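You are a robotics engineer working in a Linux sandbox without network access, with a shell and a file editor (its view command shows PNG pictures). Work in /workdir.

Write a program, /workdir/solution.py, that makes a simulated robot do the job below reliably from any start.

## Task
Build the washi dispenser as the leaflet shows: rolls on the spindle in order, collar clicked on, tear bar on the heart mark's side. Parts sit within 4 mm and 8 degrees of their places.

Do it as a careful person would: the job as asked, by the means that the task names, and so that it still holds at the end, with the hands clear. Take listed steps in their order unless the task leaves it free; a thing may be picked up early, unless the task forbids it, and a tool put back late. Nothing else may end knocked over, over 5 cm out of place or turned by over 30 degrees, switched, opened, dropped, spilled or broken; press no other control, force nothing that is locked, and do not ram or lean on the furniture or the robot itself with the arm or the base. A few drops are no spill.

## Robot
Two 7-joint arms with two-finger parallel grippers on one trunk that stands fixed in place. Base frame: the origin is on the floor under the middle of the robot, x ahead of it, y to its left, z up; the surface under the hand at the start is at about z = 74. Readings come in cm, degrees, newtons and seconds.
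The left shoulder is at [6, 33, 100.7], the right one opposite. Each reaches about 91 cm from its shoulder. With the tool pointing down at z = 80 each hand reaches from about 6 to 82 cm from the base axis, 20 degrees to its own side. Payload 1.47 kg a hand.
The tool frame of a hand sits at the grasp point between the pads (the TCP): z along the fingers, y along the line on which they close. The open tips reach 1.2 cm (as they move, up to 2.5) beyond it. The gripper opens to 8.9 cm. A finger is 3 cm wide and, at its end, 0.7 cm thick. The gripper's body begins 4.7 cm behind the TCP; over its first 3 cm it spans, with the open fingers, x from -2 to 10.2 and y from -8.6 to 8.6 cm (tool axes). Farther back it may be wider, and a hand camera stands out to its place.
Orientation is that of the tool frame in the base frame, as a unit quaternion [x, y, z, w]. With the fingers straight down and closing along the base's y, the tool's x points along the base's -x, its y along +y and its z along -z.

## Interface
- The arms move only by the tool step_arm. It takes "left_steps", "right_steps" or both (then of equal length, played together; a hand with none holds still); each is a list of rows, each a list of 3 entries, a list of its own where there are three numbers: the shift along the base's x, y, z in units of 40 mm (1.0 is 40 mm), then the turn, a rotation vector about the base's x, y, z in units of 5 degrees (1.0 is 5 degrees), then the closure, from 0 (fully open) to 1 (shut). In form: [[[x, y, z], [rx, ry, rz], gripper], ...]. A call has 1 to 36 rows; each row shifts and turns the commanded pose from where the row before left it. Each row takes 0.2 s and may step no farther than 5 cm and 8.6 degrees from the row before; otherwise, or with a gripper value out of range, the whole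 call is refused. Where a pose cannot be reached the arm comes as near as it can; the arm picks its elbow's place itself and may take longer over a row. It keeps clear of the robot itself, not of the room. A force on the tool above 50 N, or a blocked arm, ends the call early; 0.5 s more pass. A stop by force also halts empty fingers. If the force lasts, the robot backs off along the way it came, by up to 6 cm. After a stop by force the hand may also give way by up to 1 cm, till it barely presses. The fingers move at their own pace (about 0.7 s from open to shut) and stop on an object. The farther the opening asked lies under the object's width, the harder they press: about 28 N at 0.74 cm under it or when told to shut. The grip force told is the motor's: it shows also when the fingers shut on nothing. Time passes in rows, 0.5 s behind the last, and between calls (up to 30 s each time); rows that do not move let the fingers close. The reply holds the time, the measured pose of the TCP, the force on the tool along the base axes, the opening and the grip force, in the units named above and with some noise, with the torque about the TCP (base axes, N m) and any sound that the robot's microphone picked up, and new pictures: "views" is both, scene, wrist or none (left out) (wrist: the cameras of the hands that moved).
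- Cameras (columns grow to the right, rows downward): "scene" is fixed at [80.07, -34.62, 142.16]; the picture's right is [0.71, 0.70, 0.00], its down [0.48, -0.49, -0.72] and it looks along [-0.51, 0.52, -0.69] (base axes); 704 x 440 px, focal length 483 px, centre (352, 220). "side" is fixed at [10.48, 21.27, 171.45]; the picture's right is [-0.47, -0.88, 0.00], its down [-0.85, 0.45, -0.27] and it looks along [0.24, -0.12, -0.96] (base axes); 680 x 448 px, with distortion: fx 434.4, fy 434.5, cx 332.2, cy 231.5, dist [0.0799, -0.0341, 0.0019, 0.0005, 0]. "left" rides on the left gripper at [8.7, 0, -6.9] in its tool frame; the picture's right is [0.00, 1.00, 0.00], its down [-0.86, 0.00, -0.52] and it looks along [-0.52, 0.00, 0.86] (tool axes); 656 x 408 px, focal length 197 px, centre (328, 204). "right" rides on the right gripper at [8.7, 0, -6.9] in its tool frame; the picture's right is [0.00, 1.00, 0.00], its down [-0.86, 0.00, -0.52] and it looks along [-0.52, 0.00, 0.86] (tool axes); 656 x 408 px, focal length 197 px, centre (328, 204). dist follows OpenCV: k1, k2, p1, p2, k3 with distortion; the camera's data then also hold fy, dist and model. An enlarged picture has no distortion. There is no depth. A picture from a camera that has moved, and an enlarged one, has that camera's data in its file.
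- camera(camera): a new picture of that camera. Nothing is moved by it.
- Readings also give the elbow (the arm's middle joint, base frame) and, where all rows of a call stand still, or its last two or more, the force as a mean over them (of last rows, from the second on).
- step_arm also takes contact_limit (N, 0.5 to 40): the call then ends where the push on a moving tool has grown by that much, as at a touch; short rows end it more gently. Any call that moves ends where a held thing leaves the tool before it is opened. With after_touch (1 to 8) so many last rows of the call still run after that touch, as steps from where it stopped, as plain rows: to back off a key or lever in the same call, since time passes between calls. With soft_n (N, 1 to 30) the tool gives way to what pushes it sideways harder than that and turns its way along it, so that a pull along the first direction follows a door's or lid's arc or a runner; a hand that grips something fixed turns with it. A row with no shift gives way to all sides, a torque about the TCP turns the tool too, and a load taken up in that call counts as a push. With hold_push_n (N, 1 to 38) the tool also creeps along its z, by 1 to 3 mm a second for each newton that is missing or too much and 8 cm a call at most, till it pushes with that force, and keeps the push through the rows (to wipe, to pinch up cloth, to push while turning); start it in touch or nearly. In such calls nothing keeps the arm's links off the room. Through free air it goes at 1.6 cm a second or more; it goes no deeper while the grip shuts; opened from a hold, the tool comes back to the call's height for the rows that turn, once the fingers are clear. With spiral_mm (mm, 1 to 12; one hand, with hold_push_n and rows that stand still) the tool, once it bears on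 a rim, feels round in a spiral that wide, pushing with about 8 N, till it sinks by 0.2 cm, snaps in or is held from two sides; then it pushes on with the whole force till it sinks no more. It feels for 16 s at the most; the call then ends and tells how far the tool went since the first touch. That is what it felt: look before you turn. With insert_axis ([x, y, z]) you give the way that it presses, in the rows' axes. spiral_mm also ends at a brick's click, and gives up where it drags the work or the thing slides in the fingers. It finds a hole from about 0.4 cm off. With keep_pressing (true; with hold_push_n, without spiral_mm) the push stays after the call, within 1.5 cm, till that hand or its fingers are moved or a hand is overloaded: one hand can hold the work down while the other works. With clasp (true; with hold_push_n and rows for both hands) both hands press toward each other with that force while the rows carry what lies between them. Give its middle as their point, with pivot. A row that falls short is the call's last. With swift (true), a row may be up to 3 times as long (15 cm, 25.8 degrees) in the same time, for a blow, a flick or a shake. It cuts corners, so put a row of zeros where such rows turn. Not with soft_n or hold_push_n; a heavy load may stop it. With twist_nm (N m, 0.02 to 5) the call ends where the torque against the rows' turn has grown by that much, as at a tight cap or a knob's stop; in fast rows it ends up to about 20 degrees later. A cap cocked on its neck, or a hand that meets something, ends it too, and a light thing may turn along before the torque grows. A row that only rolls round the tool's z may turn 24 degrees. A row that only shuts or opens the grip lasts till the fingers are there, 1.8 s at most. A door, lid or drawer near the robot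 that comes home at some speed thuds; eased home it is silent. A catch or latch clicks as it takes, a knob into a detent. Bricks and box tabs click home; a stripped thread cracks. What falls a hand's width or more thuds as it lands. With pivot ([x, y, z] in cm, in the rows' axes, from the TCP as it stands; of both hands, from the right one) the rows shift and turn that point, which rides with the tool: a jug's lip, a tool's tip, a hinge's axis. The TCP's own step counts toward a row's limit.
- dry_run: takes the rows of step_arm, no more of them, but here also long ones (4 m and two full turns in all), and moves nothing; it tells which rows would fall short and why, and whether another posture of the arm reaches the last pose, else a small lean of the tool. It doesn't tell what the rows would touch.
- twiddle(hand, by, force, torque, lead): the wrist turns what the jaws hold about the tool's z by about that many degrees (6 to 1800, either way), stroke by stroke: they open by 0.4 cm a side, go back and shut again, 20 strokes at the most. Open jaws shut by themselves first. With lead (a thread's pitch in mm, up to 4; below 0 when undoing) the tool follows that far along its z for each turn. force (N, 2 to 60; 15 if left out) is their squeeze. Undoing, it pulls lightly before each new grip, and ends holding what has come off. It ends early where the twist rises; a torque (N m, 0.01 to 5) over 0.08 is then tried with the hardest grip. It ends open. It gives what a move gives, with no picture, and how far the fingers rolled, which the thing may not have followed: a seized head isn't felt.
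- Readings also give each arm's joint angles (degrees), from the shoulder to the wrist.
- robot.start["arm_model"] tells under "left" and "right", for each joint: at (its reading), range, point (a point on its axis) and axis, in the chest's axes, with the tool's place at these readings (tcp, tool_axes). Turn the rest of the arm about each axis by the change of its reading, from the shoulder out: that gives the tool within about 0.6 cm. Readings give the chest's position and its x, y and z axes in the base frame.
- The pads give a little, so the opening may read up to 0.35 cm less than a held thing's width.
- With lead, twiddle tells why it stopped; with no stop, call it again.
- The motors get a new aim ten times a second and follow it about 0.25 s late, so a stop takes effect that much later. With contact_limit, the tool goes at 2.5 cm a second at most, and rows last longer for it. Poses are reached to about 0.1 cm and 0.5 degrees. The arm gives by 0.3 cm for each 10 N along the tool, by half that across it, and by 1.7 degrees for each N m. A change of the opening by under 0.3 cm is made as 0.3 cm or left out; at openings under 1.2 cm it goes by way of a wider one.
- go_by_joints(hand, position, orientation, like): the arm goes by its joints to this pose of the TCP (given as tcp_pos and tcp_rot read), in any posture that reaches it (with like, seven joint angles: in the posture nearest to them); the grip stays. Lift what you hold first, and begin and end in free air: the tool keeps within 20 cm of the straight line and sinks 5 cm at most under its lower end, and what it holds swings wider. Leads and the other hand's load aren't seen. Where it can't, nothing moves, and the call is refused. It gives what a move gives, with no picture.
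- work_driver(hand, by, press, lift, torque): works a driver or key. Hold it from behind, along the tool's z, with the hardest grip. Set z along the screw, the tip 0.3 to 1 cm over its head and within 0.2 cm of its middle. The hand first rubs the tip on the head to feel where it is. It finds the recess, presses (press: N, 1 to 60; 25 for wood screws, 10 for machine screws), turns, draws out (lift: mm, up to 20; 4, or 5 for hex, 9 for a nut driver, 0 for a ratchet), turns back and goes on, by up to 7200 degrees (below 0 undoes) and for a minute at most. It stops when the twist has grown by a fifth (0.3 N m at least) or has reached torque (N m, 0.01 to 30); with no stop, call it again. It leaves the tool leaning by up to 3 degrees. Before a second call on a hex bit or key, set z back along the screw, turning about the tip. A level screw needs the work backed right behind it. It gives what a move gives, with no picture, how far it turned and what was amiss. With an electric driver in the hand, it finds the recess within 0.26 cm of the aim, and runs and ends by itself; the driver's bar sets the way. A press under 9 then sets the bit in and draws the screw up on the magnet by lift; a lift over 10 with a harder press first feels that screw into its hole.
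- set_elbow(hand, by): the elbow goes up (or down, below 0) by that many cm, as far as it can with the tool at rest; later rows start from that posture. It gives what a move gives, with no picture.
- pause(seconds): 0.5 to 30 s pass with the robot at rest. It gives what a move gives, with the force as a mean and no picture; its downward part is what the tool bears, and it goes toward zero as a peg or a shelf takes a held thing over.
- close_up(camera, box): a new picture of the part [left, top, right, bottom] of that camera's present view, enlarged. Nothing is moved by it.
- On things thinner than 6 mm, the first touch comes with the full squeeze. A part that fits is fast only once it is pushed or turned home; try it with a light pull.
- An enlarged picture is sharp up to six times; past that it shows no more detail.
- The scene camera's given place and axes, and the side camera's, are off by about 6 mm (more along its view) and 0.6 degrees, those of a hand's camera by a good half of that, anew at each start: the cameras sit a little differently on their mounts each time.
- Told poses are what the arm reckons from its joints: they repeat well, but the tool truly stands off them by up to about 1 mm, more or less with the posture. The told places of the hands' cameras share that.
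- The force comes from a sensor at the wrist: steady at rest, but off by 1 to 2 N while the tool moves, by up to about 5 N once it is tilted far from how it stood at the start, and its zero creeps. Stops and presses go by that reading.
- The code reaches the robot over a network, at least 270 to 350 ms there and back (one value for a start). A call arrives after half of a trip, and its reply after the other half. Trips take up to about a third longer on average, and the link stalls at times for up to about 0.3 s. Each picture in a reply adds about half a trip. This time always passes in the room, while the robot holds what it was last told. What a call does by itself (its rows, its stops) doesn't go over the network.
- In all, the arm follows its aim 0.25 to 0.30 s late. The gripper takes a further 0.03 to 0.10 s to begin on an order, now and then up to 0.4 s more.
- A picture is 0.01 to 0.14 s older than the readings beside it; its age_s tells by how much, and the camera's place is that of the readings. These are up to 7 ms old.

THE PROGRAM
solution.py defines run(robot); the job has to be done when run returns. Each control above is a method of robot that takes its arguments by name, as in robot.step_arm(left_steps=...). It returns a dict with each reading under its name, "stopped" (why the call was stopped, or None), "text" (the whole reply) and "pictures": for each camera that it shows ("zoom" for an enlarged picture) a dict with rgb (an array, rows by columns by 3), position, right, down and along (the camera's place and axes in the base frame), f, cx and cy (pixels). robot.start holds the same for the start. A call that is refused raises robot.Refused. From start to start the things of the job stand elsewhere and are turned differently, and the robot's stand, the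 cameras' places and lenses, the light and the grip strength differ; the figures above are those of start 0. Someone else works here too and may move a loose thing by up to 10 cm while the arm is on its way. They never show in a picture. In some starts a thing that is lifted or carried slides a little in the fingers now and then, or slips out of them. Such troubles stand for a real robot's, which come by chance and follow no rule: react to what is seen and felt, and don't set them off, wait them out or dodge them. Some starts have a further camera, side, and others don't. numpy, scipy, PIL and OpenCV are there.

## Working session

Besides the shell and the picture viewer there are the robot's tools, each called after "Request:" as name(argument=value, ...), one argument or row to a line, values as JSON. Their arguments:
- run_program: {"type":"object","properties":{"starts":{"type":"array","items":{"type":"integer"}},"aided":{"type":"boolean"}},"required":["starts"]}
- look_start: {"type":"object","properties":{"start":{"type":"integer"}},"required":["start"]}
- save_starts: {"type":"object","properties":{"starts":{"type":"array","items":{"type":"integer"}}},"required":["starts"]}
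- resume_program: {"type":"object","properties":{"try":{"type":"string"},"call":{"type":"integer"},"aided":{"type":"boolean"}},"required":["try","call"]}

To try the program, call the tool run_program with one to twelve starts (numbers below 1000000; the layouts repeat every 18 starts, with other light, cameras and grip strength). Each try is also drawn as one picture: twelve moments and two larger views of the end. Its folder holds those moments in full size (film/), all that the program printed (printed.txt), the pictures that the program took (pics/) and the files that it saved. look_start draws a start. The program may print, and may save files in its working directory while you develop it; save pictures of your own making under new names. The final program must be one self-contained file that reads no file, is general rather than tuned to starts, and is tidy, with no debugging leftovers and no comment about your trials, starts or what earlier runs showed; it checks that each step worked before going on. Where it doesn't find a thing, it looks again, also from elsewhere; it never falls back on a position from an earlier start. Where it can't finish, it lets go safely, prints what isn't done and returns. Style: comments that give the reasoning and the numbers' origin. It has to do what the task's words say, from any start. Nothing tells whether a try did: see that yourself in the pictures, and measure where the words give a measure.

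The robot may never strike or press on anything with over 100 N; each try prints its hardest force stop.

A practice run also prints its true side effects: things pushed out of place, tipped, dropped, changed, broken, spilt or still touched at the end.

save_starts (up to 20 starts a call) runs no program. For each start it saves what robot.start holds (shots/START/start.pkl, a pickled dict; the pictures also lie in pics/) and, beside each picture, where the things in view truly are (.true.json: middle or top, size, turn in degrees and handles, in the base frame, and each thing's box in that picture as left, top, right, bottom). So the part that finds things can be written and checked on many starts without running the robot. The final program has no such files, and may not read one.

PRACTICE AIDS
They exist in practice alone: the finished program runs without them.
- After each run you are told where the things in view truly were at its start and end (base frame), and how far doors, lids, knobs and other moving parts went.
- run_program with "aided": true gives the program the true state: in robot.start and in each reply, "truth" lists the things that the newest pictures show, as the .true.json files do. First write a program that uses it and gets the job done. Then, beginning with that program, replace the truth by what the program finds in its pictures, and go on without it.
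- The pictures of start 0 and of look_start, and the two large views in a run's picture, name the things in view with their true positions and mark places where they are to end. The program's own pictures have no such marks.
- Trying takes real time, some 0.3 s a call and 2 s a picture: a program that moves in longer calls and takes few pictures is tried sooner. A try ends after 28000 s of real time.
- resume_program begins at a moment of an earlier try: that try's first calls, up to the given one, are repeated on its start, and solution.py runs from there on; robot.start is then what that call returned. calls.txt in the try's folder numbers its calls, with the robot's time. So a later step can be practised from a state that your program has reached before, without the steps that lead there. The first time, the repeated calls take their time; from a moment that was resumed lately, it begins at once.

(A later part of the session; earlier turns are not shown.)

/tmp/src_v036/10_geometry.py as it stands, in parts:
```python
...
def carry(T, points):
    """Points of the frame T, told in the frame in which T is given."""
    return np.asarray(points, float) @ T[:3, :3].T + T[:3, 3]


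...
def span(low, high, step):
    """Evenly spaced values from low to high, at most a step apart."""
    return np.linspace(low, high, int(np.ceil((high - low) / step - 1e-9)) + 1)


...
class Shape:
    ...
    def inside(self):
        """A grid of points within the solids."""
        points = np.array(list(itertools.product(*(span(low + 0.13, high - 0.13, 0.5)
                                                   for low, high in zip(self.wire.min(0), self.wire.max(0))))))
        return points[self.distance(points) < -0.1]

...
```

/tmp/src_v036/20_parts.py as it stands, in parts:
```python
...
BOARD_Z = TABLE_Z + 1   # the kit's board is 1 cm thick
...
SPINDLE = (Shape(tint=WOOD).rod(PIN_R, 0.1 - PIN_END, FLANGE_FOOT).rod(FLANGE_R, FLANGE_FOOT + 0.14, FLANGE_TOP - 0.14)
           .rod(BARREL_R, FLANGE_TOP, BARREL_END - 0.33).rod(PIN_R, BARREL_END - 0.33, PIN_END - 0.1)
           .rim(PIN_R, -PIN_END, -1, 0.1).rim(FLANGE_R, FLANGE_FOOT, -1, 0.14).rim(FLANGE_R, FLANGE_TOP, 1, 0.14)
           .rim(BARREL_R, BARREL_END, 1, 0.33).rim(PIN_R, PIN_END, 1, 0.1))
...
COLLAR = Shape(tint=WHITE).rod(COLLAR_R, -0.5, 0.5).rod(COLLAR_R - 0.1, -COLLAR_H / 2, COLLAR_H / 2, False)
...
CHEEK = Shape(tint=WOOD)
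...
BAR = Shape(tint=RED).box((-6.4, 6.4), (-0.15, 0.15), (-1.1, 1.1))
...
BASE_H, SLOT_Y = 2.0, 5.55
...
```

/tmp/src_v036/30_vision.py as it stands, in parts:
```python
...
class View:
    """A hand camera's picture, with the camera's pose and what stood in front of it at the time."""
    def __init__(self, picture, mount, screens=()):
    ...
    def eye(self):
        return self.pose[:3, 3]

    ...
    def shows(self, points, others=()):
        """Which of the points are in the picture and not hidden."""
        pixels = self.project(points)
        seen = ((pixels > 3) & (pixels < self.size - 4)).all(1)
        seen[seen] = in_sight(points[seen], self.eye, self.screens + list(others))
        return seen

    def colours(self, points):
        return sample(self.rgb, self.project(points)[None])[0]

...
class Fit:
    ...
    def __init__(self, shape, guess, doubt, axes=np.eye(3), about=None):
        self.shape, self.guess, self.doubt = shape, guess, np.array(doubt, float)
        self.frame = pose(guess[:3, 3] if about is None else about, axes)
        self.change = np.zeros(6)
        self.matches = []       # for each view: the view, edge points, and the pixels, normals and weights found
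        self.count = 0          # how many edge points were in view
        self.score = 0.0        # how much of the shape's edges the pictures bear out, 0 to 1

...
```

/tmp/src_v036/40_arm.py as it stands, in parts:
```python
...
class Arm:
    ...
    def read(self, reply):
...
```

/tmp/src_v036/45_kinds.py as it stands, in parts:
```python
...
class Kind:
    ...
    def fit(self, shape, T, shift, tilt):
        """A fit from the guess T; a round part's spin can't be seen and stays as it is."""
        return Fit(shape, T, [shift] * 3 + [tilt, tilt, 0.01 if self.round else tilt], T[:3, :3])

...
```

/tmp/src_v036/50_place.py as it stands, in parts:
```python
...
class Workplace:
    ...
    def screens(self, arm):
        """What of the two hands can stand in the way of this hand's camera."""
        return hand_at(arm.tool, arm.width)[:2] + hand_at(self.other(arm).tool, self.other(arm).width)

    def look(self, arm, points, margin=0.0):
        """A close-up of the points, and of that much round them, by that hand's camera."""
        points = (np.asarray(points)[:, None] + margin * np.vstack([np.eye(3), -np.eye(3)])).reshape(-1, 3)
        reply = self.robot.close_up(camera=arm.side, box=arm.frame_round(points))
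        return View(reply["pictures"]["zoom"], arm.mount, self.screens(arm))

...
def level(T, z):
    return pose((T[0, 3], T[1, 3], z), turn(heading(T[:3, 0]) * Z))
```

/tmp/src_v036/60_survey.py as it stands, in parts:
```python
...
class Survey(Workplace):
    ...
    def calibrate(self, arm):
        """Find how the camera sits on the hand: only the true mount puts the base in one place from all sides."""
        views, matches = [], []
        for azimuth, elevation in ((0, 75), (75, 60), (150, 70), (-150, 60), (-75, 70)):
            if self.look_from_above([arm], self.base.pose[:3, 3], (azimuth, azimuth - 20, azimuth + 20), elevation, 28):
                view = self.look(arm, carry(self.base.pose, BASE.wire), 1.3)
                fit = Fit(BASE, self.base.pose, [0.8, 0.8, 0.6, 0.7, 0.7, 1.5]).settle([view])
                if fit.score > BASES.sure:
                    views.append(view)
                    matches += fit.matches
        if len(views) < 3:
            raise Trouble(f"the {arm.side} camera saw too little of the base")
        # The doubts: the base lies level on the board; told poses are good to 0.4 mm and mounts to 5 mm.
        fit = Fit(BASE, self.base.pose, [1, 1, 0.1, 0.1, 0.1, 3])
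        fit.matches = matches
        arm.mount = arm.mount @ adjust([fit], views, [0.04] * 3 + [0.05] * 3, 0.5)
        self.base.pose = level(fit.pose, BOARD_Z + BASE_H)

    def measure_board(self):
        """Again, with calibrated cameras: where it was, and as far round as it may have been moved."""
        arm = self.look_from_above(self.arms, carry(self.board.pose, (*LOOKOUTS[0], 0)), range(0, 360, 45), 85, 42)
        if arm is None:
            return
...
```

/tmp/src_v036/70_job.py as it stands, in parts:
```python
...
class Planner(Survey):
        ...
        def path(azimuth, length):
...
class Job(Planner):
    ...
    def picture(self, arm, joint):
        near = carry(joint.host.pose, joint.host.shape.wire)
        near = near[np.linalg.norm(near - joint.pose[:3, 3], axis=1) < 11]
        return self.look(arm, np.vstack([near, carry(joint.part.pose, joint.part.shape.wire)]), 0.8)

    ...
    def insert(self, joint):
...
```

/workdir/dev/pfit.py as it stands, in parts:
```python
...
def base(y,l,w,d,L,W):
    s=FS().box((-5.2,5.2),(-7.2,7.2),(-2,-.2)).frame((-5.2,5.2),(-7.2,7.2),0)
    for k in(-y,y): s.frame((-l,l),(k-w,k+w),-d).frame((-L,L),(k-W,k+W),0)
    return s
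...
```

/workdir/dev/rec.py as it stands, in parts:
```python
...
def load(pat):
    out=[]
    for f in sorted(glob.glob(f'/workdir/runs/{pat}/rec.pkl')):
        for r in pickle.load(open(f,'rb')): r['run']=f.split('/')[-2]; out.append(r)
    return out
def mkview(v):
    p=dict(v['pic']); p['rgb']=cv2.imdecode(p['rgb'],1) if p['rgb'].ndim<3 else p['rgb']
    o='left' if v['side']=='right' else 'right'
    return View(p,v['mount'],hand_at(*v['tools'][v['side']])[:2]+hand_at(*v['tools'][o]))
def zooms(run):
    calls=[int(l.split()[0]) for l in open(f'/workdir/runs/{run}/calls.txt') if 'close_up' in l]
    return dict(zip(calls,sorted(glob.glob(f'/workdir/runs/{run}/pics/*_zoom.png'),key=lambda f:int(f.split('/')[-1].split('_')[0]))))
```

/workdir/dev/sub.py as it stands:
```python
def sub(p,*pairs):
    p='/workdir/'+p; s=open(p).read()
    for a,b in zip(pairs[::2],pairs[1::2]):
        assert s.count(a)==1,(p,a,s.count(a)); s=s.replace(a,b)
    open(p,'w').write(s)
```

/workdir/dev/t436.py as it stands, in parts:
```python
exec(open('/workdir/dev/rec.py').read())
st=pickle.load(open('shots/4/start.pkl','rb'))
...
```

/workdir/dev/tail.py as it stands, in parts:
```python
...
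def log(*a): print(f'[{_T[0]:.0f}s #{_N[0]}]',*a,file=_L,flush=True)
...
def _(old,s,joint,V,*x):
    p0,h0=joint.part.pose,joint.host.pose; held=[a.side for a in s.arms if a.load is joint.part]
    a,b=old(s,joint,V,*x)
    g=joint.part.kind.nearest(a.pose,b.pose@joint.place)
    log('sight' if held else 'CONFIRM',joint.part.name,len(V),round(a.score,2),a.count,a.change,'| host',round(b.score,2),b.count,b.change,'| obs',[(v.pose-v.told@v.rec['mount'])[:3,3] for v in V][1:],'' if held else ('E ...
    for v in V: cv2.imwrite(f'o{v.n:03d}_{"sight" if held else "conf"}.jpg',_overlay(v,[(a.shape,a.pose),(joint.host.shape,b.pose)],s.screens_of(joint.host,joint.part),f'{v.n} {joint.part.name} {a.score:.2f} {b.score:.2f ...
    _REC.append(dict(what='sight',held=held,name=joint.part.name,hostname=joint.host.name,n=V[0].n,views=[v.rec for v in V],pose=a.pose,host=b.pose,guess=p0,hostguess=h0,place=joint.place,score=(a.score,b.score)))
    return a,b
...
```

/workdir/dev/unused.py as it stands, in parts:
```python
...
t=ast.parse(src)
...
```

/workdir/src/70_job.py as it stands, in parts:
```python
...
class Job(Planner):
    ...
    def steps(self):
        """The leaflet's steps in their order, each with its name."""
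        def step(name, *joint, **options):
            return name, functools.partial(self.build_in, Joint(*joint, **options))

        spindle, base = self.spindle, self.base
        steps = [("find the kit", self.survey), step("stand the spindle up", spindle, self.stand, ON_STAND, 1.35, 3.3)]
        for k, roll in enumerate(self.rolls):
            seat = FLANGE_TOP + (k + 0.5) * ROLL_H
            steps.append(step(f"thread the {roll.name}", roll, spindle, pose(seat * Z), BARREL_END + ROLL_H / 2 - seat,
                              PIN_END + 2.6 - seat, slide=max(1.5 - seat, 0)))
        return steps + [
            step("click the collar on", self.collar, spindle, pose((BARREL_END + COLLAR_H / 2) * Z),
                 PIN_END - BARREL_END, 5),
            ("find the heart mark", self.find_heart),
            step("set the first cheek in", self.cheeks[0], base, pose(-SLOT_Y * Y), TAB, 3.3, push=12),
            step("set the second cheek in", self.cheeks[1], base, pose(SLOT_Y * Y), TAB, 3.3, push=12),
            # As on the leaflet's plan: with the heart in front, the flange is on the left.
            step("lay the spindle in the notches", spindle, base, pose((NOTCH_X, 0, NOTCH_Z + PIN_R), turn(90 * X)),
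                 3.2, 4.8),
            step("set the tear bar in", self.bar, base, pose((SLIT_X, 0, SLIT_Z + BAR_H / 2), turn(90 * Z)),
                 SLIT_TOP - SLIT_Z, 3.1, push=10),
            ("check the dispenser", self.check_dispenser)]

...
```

```bash
cd /workdir; grep -nE "(examine|RECOG|VERIFY) (second cheek|first cheek|collar)" runs/036_start418/log.txt | cut -c1-130 | awk 'NR<=14 || /#(28[5-9]|29[0-9]|30[0-9]) *\]|#(28[5-9]|29[0-9]|30[0-9])\]/' | head -40; ls runs/036_start418/o0[23]*second* runs/036_start418/o288* runs/036_start418/o303*; sed -n '/def tinted/,/^    def [a-z]/p' src/30_vision.py; grep -n "tint" src/*.py | cut -c1-150
```

```text
36:[60s #28] examine first cheek 0.71 313 [35.92 21.38 76.8 ] [0. 0. 1.] d [0.09 0.16]
37:[60s #28] RECOG first cheek [35.91 21.41 76.75] [0. 0. 1.] [ 1.    0.01 -0.  ]
38:[60s #29] examine second cheek 0.7 316 [29.93 21.31 76.85] [0. 0. 1.] d [0.14 0.2 ]
42:[60s #35] examine second cheek 0.23 345 [58.87 -7.57 79.76] [-0.97  0.22 -0.01] d [0.9 2.1]
43:[60s #36] examine second cheek 0.4 294 [32.55 -3.52 80.88] [ 1.    0.01 -0.02] d [0.73 2.01]
44:[60s #36] RECOG second cheek [32.43 -4.73 80.84] [0.91 0.03 0.41] [ 0.01 -1.    0.07]
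62:[60s #42] examine collar 0.74 228 [44.38  5.54 75.58] [ 0.02 -0.01  1.  ] d [1.   0.94]
63:[60s #43] examine collar 0.35 77 [32.23 -9.73 75.64] [0.5  0.18 0.85] d [ 0.45 31.88]
64:[60s #44] examine collar 0.25 38 [ 35.61 -20.92  74.82] [0.28 0.7  0.66] d [ 0.56 49.  ]
65:[60s #45] examine collar 0.43 231 [51.76 -8.81 78.93] [0.02 0.35 0.94] d [1.15 5.54]
66:[60s #46] examine collar 0.35 216 [ 28.5  -25.29  77.76] [0.55 0.83 0.13] d [ 0.24 82.82]
74:[121s #50] examine second cheek 0.05 362 [32.33 -4.22 81.  ] [ 0.9  -0.01  0.43] d [0.54 2.92]
77:[126s #52] examine second cheek 0.13 334 [31.73 -4.63 80.62] [0.9  0.   0.44] d [0.74 2.83]
82:[138s #55] examine second cheek 0.1 358 [32.08 -4.59 80.96] [0.88 0.17 0.45] d [0.39 8.18]
378:[632s #288] examine second cheek 0.7 315 [29.94 21.26 76.82] [0. 0. 1.] d [0.15 0.2 ]
380:[632s #293] examine second cheek 0.32 310 [59.5  -5.83 79.39] [0.11 0.99 0.04] d [0.18 8.94]
381:[632s #293] RECOG second cheek [57.97 -5.74 77.94] [0.07 0.97 0.22] [ 0.92 -0.15  0.36]
383:[632s #294] examine collar 0.79 230 [44.39  5.51 75.55] [-0.   -0.01  1.  ] d [0.96 0.52]
388:[662s #297] examine second cheek 0.1 346 [57.62 -5.79 78.28] [0.02 0.98 0.2 ] d [0.49 8.77]
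389:[662s #297] RECOG second cheek [59.38 -4.04 79.36] [-0.04  0.02 -1.  ] [-0.99  0.16  0.04]
394:[672s #300] examine second cheek 0.13 328 [58.48 -5.7  77.69] [0.11 0.96 0.25] d [0.57 3.41]
395:[672s #300] RECOG second cheek [60.55 -3.35 77.36] [-0.17 -0.98 -0.09] [ 0.98 -0.16 -0.15]
396:[672s #300] VERIFY second cheek [57.97 -5.74 77.94] REFUTED
401:[681s #303] examine second cheek 0.64 319 [30.12 21.32 76.79] [0. 0. 1.] d [0.23 0.26]
402:[681s #303] RECOG second cheek [30.11 21.34 76.75] [0. 0. 1.] [ 1.  0. -0.]
404:[681s #308] examine collar 0.8 214 [44.52  5.47 75.64] [ 0.   -0.01  1.  ] d [1.07 0.85]
405:[681s #308] RECOG collar [44.52  5.47 75.62] [ 0.   -0.01  1.  ] [0.   1.   0.01]
runs/036_start418/o029_second.jpg
runs/036_start418/o035_second.jpg
runs/036_start418/o036_second.jpg
runs/036_start418/o288_second.jpg
runs/036_start418/o303_second.jpg
    def tinted(self, shape, T, others):
        """What share of a shape, as far as it shows, has the tint that it should have."""
        if shape.tint is None:
            return 1.0
        points = carry(T, shape.inside())
        points = points[self.shows(points, others)]
        if not len(points):
            return 0.0
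        tints = -np.diff(np.log(self.colours(points) + 3))
        return (np.linalg.norm(tints - shape.tint[:2], axis=1) < shape.tint[2]).mean()

    def trace(self, shape, T, others=None):
src/10_geometry.py:100:    A thing of one colour has a tint.
src/10_geometry.py:103:    def __init__(self, spacing=0.15, tint=None):
src/10_geometry.py:104:        self.spacing, self.tint = spacing, tint
src/10_geometry.py:165:        both.tint = None
src/20_parts.py:15:SPINDLE = (Shape(tint=WOOD).rod(PIN_R, 0.1 - PIN_END, FLANGE_FOOT).rod(FLANGE_R, FLANGE_FOOT + 0.14, FLANGE_TOP - 0.14)
src/20_parts.py:23:COLLAR = Shape(tint=WHITE).rod(COLLAR_R, -0.5, 0.5).rod(COLLAR_R - 0.1, -COLLAR_H / 2, COLLAR_H / 2, False)
src/20_parts.py:35:CHEEK = Shape(tint=WOOD)
src/20_parts.py:47:BAR = Shape(tint=RED).box((-6.4, 6.4), (-0.15, 0.15), (-1.1, 1.1))
src/30_vision.py:41:    def tinted(self, shape, T, others):
src/30_vision.py:42:        """What share of a shape, as far as it shows, has the tint that it should have."""
src/30_vision.py:43:        if shape.tint is None:
src/30_vision.py:49:        tints = -np.diff(np.log(self.colours(points) + 3))
src/30_vision.py:50:        return (np.linalg.norm(tints - shape.tint[:2], axis=1) < shape.tint[2]).mean()
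src/60_survey.py:179:            return fit.score * min(1, 2 * shown) * min(1, view.tinted(fit.shape, fit.pose, screens) / 0.7)
src/60_survey.py:268:                        found.append((score * odds * (0.4 + 0.6 * view.tinted(kind.shape, guess, known)), guess))
```

```bash
cd /workdir; python3 mont.py v/m418.png 3 480 runs/036_start418/o028_first.jpg runs/036_start418/o029_second.jpg runs/036_start418/o042_collar.jpg runs/036_start418/o288_second.jpg runs/036_start418/o303_second.jpg runs/036_start418/o308_collar.jpg; grep -n -B3 -A2 "^WOOD\|^WHITE\|WOOD, " src/20_parts.py | head -20; cat dev/rec.py; sed -n 1,42p src/30_vision.py
```

```text
7-BOARD_Z = TABLE_Z + 1   # the kit's board is 1 cm thick
8-
9-# Tints: the logarithms of red over green and of green over blue, and how far light and colour cast move them.
10:WOOD, RED, WHITE = (0.26, 0.39, 0.22), (0.6, -0.11, 0.33), (0.02, 0.04, 0.2)
11-
12-# Spindle: z runs from the flange to the long pin, the origin is in the middle.
exec(open('/workdir/dev/env.py').read())
def load(pat):
    out=[]
    for f in sorted(glob.glob(f'/workdir/runs/{pat}/rec.pkl')):
        for r in pickle.load(open(f,'rb')): r['run']=f.split('/')[-2]; out.append(r)
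    return out
def mkview(v):
    p=dict(v['pic']); p['rgb']=cv2.imdecode(p['rgb'],1) if p['rgb'].ndim<3 else p['rgb']
    o='left' if v['side']=='right' else 'right'
    return View(p,v['mount'],hand_at(*v['tools'][v['side']])[:2]+hand_at(*v['tools'][o]))
def zooms(run):
    calls=[int(l.split()[0]) for l in open(f'/workdir/runs/{run}/calls.txt') if 'close_up' in l]
    return dict(zip(calls,sorted(glob.glob(f'/workdir/runs/{run}/pics/*_zoom.png'),key=lambda f:int(f.split('/')[-1].split('_')[0]))))


# ------------------------------------------------------------------ seeing
# Things are found by their edges: a shape's edge points are projected into a picture, and its
# pose is changed till they lie on the picture's edges. That holds under any light and colour cast.

class View:
    """A hand camera's picture, with the camera's pose and what stood in front of it at the time."""

    def __init__(self, picture, mount, screens=()):
        axes = np.c_[picture["right"], picture["down"], picture["along"]]
        self.told = pose(picture["position"], Rotation.from_matrix(axes).as_matrix())
        self.pose = self.told @ mount
        self.f = picture["f"]
        self.centre = np.array([picture["cx"], picture["cy"]]) - 0.5
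        self.screens = list(screens)
        self.rgb = cv2.GaussianBlur(np.float32(picture["rgb"]), (0, 0), 0.8)
        self.size = np.array(self.rgb.shape[1::-1])
        self.slopes = [cv2.Sobel(self.rgb, cv2.CV_32F, k, 1 - k, scale=1 / 8) for k in (1, 0)]
        # Most of a picture is plain, so the median slope is its grain.
        self.faint = 1.0 + 2 * np.median(np.linalg.norm(self.slopes[0], axis=2))

    @property
    def eye(self):
        return self.pose[:3, 3]

    def project(self, points):
        q = carry(inv(self.pose), points)
        return self.f * q[..., :2] / np.maximum(q[..., 2:], 0.1) + self.centre

    def shows(self, points, others=()):
        """Which of the points are in the picture and not hidden."""
        pixels = self.project(points)
        seen = ((pixels > 3) & (pixels < self.size - 4)).all(1)
        seen[seen] = in_sight(points[seen], self.eye, self.screens + list(others))
        return seen

    def colours(self, points):
        return sample(self.rgb, self.project(points)[None])[0]

    def tinted(self, shape, T, others):
        """What share of a shape, as far as it shows, has the tint that it should have."""
```

View /workdir/v/m418.png

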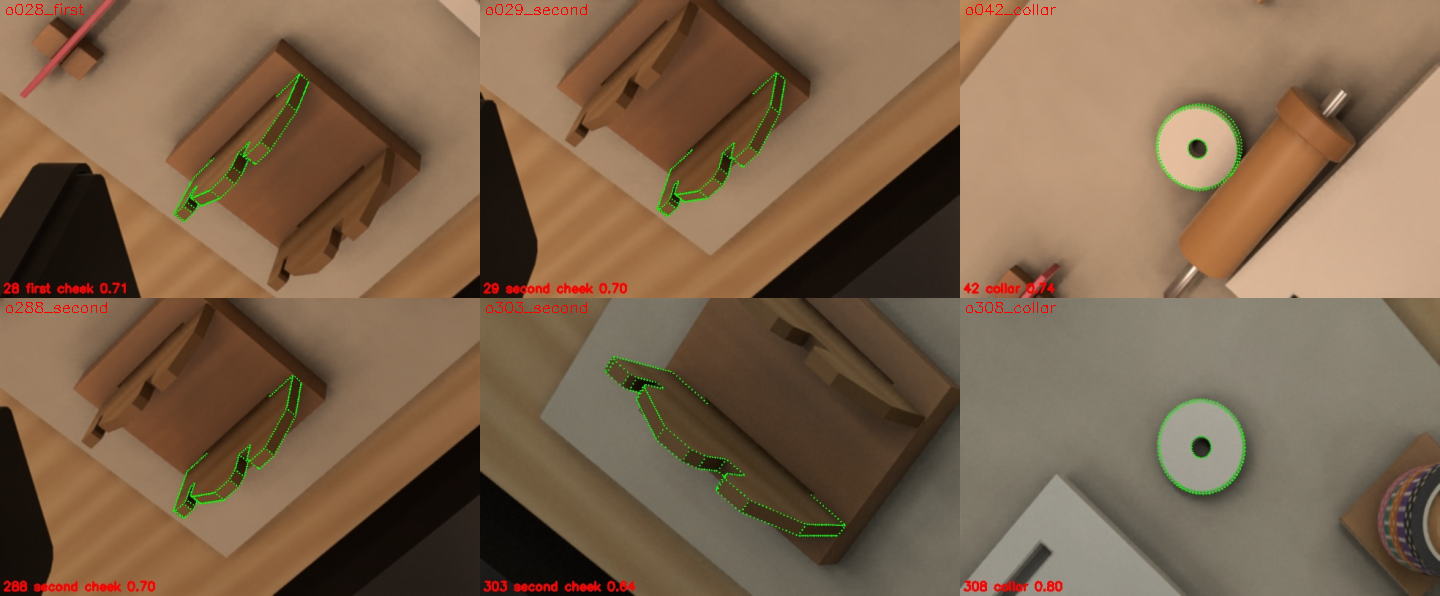

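```bash
cd /workdir; cat dev/env.py | head -12; sed -n '/^BASE/,/^$/p' src/20_parts.py | head -12; cat > dev/wb.py <<'E'
exec(open('/workdir/dev/rec.py').read())
import json,sys
from multiprocessing import Pool
from PIL import Image
TOP=np.array([(x,y,0) for x in span(-4,4,1) for y in span(-4,4,1)])
def tint(c): return -np.diff(np.log(c+3))
def one(run):
    try: R=load(run)
    except Exception as e: return []
    L=open(f'runs/{run}/log.txt').read()
    b=[r for r in R if r['name']=='base' or r.get('hostname')=='base']
    if not b: return []
    B=b[0]['pose'] if b[0]['name']=='base' else b[0]['host']
    Z_=zooms(run); calls=sorted(Z_)[:10]; white={}
    side={int(l.split()[0]):('left' if 'left' in l else 'right') for l in open(f'runs/{run}/calls.txt') if 'close_up' in l}
    for c in calls:
        j=json.load(open(Z_[c][:-4]+'.json')); j['rgb']=np.array(Image.open(Z_[c]).convert('RGB'))
        v=View(j,np.eye(4)); P=carry(B,TOP); P=P[v.shows(P)]
        if len(P): white.setdefault(side[c],[]).append(np.median(v.colours(P),0))
    out=[]
    for r in R:
        if r['what']!='examine' or r['score']<0.62 or r['name'].endswith('roll') or r['name']=='base' or r['n']>120 and r['name']=='spindle': continue
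        sh={'spindle':SPINDLE,'collar':COLLAR,'tear bar':BAR}.get(r['name'],CHEEK)
        v=mkview(r['view']); P=carry(r['pose'],sh.inside()); P=P[v.shows(P)]
        if len(P)<5: continue
        out.append((run,r['view']['side'],r['name'].split()[-1],v.colours(P),np.array(white[r['view']['side']])))
    return out
runs=[p.split('/')[1] for p in sorted(glob.glob('runs/03[1-6]_*/rec.pkl'))]
with Pool(6) as p: D=sum(p.map(one,runs),[])
pickle.dump(D,open('/tmp/wb.pkl','wb'))
W={(d[0],d[1]):d[4] for d in D}
T=np.array([tint(np.median(w,0)) for w in W.values()]); print('white tint',T.mean(0),T.std(0),T.min(0),T.max(0),'within',np.mean([tint(w).std(0) for w in W.values()],0),'max level',np.percentile([w.max() for w in W.values()],[0,50,90,100]))
for n in ('spindle','cheek','collar','bar'):
    a=np.array([np.median(tint(d[3]),0) for d in D if d[2]==n]); b=np.array([np.median(tint(d[3]/np.median(d[4],0)*np.median(d[4],0).mean()),0) for d in D if d[2]==n])
    print(n,len(a),'raw',a.mean(0),a.std(0),'bal',b.mean(0),b.std(0),b.min(0),b.max(0))
E
python3 dev/wb.py
```

```text
import sys,glob,pickle,json,time; sys.path.insert(0,'/workdir')
for _f in sorted(glob.glob('/workdir/src/*.py')): exec(compile(open(_f).read(),_f,'exec'))
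from mont import mont
np.set_printoptions(precision=2,suppress=True,linewidth=160)
def overlay(view,items,others=(),text=''):
    im=np.uint8(view.rgb[:,:,::-1]).copy()
    for sh,T in items:
        for u in view.trace(sh,T,[o for o in others if o[0] is not sh])[1]: cv2.circle(im,tuple(int(a) for a in np.round(u*8)),7,(0,255,0),-1,shift=3)
    cv2.putText(im,text,(4,400),0,.55,(0,0,255),2)
    return im
BASE_H, SLOT_Y = 2.0, 5.55
BASE = Shape(0.25).box((-5.2, 5.2), (-7.2, 7.2), (-BASE_H, -0.04)).frame((-5.2, 5.2), (-7.2, 7.2), 0, -1)
for y in (-SLOT_Y, SLOT_Y):
    BASE.frame((-2.52, 2.52), (y - 0.32, y + 0.32), -0.04, 1)
multiprocessing.pool.RemoteTraceback: 
"""
Traceback (most recent call last):
  File "/workdir/dev/wb.py", line 26, in one
    out.append((run,r['view']['side'],r['name'].split()[-1],v.colours(P),np.array(white[r['view']['side']])))
                                                                                  ~~~~~^^^^^^^^^^^^^^^^^^^
KeyError: 'left'
"""

The above exception was the direct cause of the following exception:

Traceback (most recent call last):
  File "/workdir/dev/wb.py", line 29, in <module>
    with Pool(6) as p: D=sum(p.map(one,runs),[])
                             ~~~~~^^^^^^^^^^
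KeyError: 'left'
```

```bash
cd /workdir; grep -m2 close_up runs/036_start418/calls.txt | cut -c1-200; ls runs/036_start418/pics | sed -n 7,12p; cat runs/036_start418/pics/$(ls runs/036_start418/pics | grep zoom.json | head -1) | tr -d ' \n' | cut -c1-400; echo; sed -n 2,14p runs/036_start418/log.txt | cut -c1-100
```

```text
4 15.1 s close_up
6 18.1 s close_up
000_side.json
000_side.png
006_zoom.json
006_zoom.png
008_zoom.json
008_zoom.png
{"position":[41.15,-1.04,104.03],"right":[-0.3461,-0.9382,-0.0026],"down":[-0.8128,0.2985,0.5004],"along":[-0.4688,0.1753,-0.8658],"f":624.3,"cx":335.9,"cy":401.7,"age_s":0.032}

[0s #0] ROUTE right - 2 top 110 mid 9 0.7s
[6s #1]   swing right [ 49.85 -12.38 107.54] [  87.    3.  -64.   98.    2.   81. -157.] dq 8.0
[10s #2]   swing right [ 31.97 -33.   109.71] [ -0. -42.   0. 131.   0.  91.   0.] dq 0.1
[10s #2] ROUTE left - 1 top 103 mid 9 0.3s
[15s #3]   swing left [33.15  1.94 96.92] [ 48. -12.   1. 129.  -0.  62.  29.] dq 1.6
[15s #4] ROUTE left - 1 top 97 mid 9 0.1s
[18s #5]   swing left [36.72  4.81 96.63] [ 37. -10.  -1. 129.  16.  62.  83.] dq 0.8
[18s #6] ROUTE left - 1 top 97 mid 9 0.4s
[24s #7]   swing left [34.02  1.69 96.98] [  52.  -12.   -3.  130.   -3.   59. -139.] dq 2.5
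[24s #8] ROUTE left - 1 top 97 mid 9 0.1s
[27s #9]   swing left [30.58  0.91 96.57] [  57.  -16.    2.  136.  -15.   56. -103.] dq 1.6
[27s #10] ROUTE left - 1 top 97 mid 9 0.1s
[30s #11]   swing left [34.38  1.15 97.03] [ 47.  -6.   3. 123.  -2.  66. -44.] dq 2.7
```

```bash
cd /workdir; python3 - <<'E'
s=open('dev/wb.py').read()
import re
old=s[s.index("    side={"):s.index("    for c in calls:")]
s=s.replace(old,"    side={int(n)+1:a for n,a in re.findall(r'#(\\d+)\\]   swing (\\w+)',L)}\n").replace("import json,sys","import json,sys,re").replace("if len(P): white","if len(P) and c in side: white")
open('dev/wb.py','w').write(s)
E
python3 dev/wb.py 2>&1 | tail -8
```

```text
white tint [0.02 0.05] [0.03 0.03] [-0.06 -0.03] [0.18 0.18] within [0. 0.] max level [148.41 200.15 230.69 248.76]
spindle 139 raw [0.28 0.4 ] [0.05 0.05] bal [0.25 0.35] [0.01 0.03] [0.2  0.23] [0.3  0.45]
cheek 332 raw [0.26 0.37] [0.07 0.08] bal [0.24 0.32] [0.05 0.06] [ 0.   -0.06] [0.55 0.44]
collar 251 raw [0.03 0.06] [0.04 0.04] bal [0.01 0.  ] [0.01 0.01] [-0.   -0.01] [0.04 0.08]
bar 177 raw [ 0.63 -0.11] [0.07 0.04] bal [ 0.61 -0.16] [0.06 0.02] [ 0.49 -0.27] [ 0.9  -0.11]
```

```bash
cd /workdir; grep -n "mount" src/40_arm.py; python3 - <<'E'
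import sys; sys.path.insert(0,'dev')
from sub import sub
sub('src/30_vision.py','def __init__(self, picture, mount, screens=()):','def __init__(self, picture, mount, screens=(), cast=1):',
'np.float32(picture["rgb"]), (0, 0)','np.float32(picture["rgb"] / cast), (0, 0)')
sub('src/50_place.py','return View(reply["pictures"]["zoom"], arm.mount, self.screens(arm))','return View(reply["pictures"]["zoom"], arm.mount, self.screens(arm), arm.cast)')
sub('src/20_parts.py','''# Tints: the logarithms of red over green and of green over blue, and how far light and colour cast move them.
WOOD, RED, WHITE = (0.26, 0.39, 0.22), (0.6, -0.11, 0.33), (0.02, 0.04, 0.2)''',
'''# Tints against the white base: the logarithms of red over green and of green over blue, and how far light moves them.
WOOD, RED, WHITE = (0.25, 0.34, 0.22), (0.61, -0.16, 0.33), (0.01, 0.0, 0.2)''')
sub('src/60_survey.py','''        """Find how the camera sits on the hand: only the true mount puts the base in one place from all sides."""
''','''        """Find how the camera sits on the hand, and its colour cast.

        Only the true mount puts the base in one place from all sides, and the base's top is white.
        """
''','''        self.base.pose = level(fit.pose, BOARD_Z + BASE_H)

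    def measure_board''','''        self.base.pose = level(fit.pose, BOARD_Z + BASE_H)
        top = carry(self.base.pose, [(x, y, 0) for x in span(-4, 4, 1) for y in span(-4, 4, 1)])
        white = np.median(np.vstack([view.colours(top) for view in views]), axis=0)
        arm.cast = arm.cast * white / white.mean()

    def measure_board''')
E
sed -n '/^class Arm/,/def read/p' src/40_arm.py; sed -n '/^def sample/,/^$/p' src/*.py; sed -n '/^def carry/,/^$/p' src/10*.py
```

```text
36:          .prism([(2, -8.6), (8.6, -8.3), (8.6, -10), (2, -13.5)], -3.2, 3.2, (0, 2, 1)))    # with room for its mount
117:        self.mount = np.eye(4)                  # the camera's true pose in its told one
124:        self.camera = inv(self.tool) @ View(picture, self.mount).told
224:        q = carry(inv(self.tool @ self.camera @ self.mount), points)
class Arm:
    """One arm: its readings, what it holds, and the moves that the job is made of."""

    def __init__(self, robot, side):
        self.robot, self.side = robot, side
        start = robot.start
        chest = pose(start["chest position"], np.transpose(start["chest axes"]))
        self.kin = Kinematics(start["arm_model"][side], chest)
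        self.mount = np.eye(4)                  # the camera's true pose in its told one
        self.load = self.hold = None            # the held part, and its pose in the tool frame
        self.closure = 0.0
        self.read(start)
        self.aim = self.tool
        picture = start["pictures"][side]
        self.lens = picture["f"], np.array([picture["cx"], picture["cy"]]), np.array(picture["rgb"].shape[1::-1])
        self.camera = inv(self.tool) @ View(picture, self.mount).told
        # At rest the hand hangs high, right before its shoulder: clear of the other one and of the wall.
        self.rest = self.kin.posture(pose(self.kin.points[0] + (26, 0, 9), turn(180 * Z) @ DOWN))[0]

    def read(self, reply):
def sample(image, pixels):
    return cv2.remap(image, np.float32(pixels), None, cv2.INTER_LINEAR, borderMode=cv2.BORDER_REPLICATE)

def carry(T, points):
    """Points of the frame T, told in the frame in which T is given."""
    return np.asarray(points, float) @ T[:3, :3].T + T[:3, 3]
```

```bash
cd /workdir; python3 - <<'E'
import sys; sys.path.insert(0,'dev')
from sub import sub
sub('src/40_arm.py',"""        self.load = self.hold = None  ""","""        self.cast = np.ones(3)                  # how much its pictures overstate red, green and blue
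        self.load = self.hold = None  """)
E
cat > /tmp/wb2.py <<'E'
exec(open('/workdir/dev/env.py').read())
D=pickle.load(open('/tmp/wb.pkl','rb'))
old={'spindle':(0.26,0.39,0.22),'cheek':(0.26,0.39,0.22),'bar':(0.6,-0.11,0.33),'collar':(0.02,0.04,0.2)}
new={'spindle':WOOD,'cheek':WOOD,'bar':RED,'collar':WHITE}
def share(c,t): return (np.linalg.norm(-np.diff(np.log(c+3))-t[:2],axis=1)<t[2]).mean()
for n in old:
    E=[d for d in D if d[2]==n]
    a=np.array([share(d[3],old[n]) for d in E]); b=np.array([share(d[3]/np.median(d[4],0)*np.median(d[4],0).mean(),new[n]) for d in E])
    print(n,len(E),'old',np.percentile(a,[0,2,10,50]),(a<.6).sum(),'new',np.percentile(b,[0,2,10,50]),(b<.6).sum(),sorted({d[0] for d,x in zip(E,b) if x<.6}))
E
python3 /tmp/wb2.py; ./mk.sh; awk 'length>120' src/*.py; python3 dev/unused.py
```

```text
spindle 139 old [0.28 0.38 0.93 0.98] 8 new [0.82 0.88 0.96 0.98] 0 []
cheek 332 old [0.   0.03 0.87 0.99] 22 new [0.   0.02 0.95 0.99] 10 ['034_start439']
bar 177 old [0.31 0.91 0.99 1.  ] 1 new [0.9  0.96 0.99 1.  ] 0 []
collar 251 old [0.   0.05 0.99 1.  ] 12 new [0.94 0.99 1.   1.  ] 0 []
def run
name by_edges
name by_edges
```

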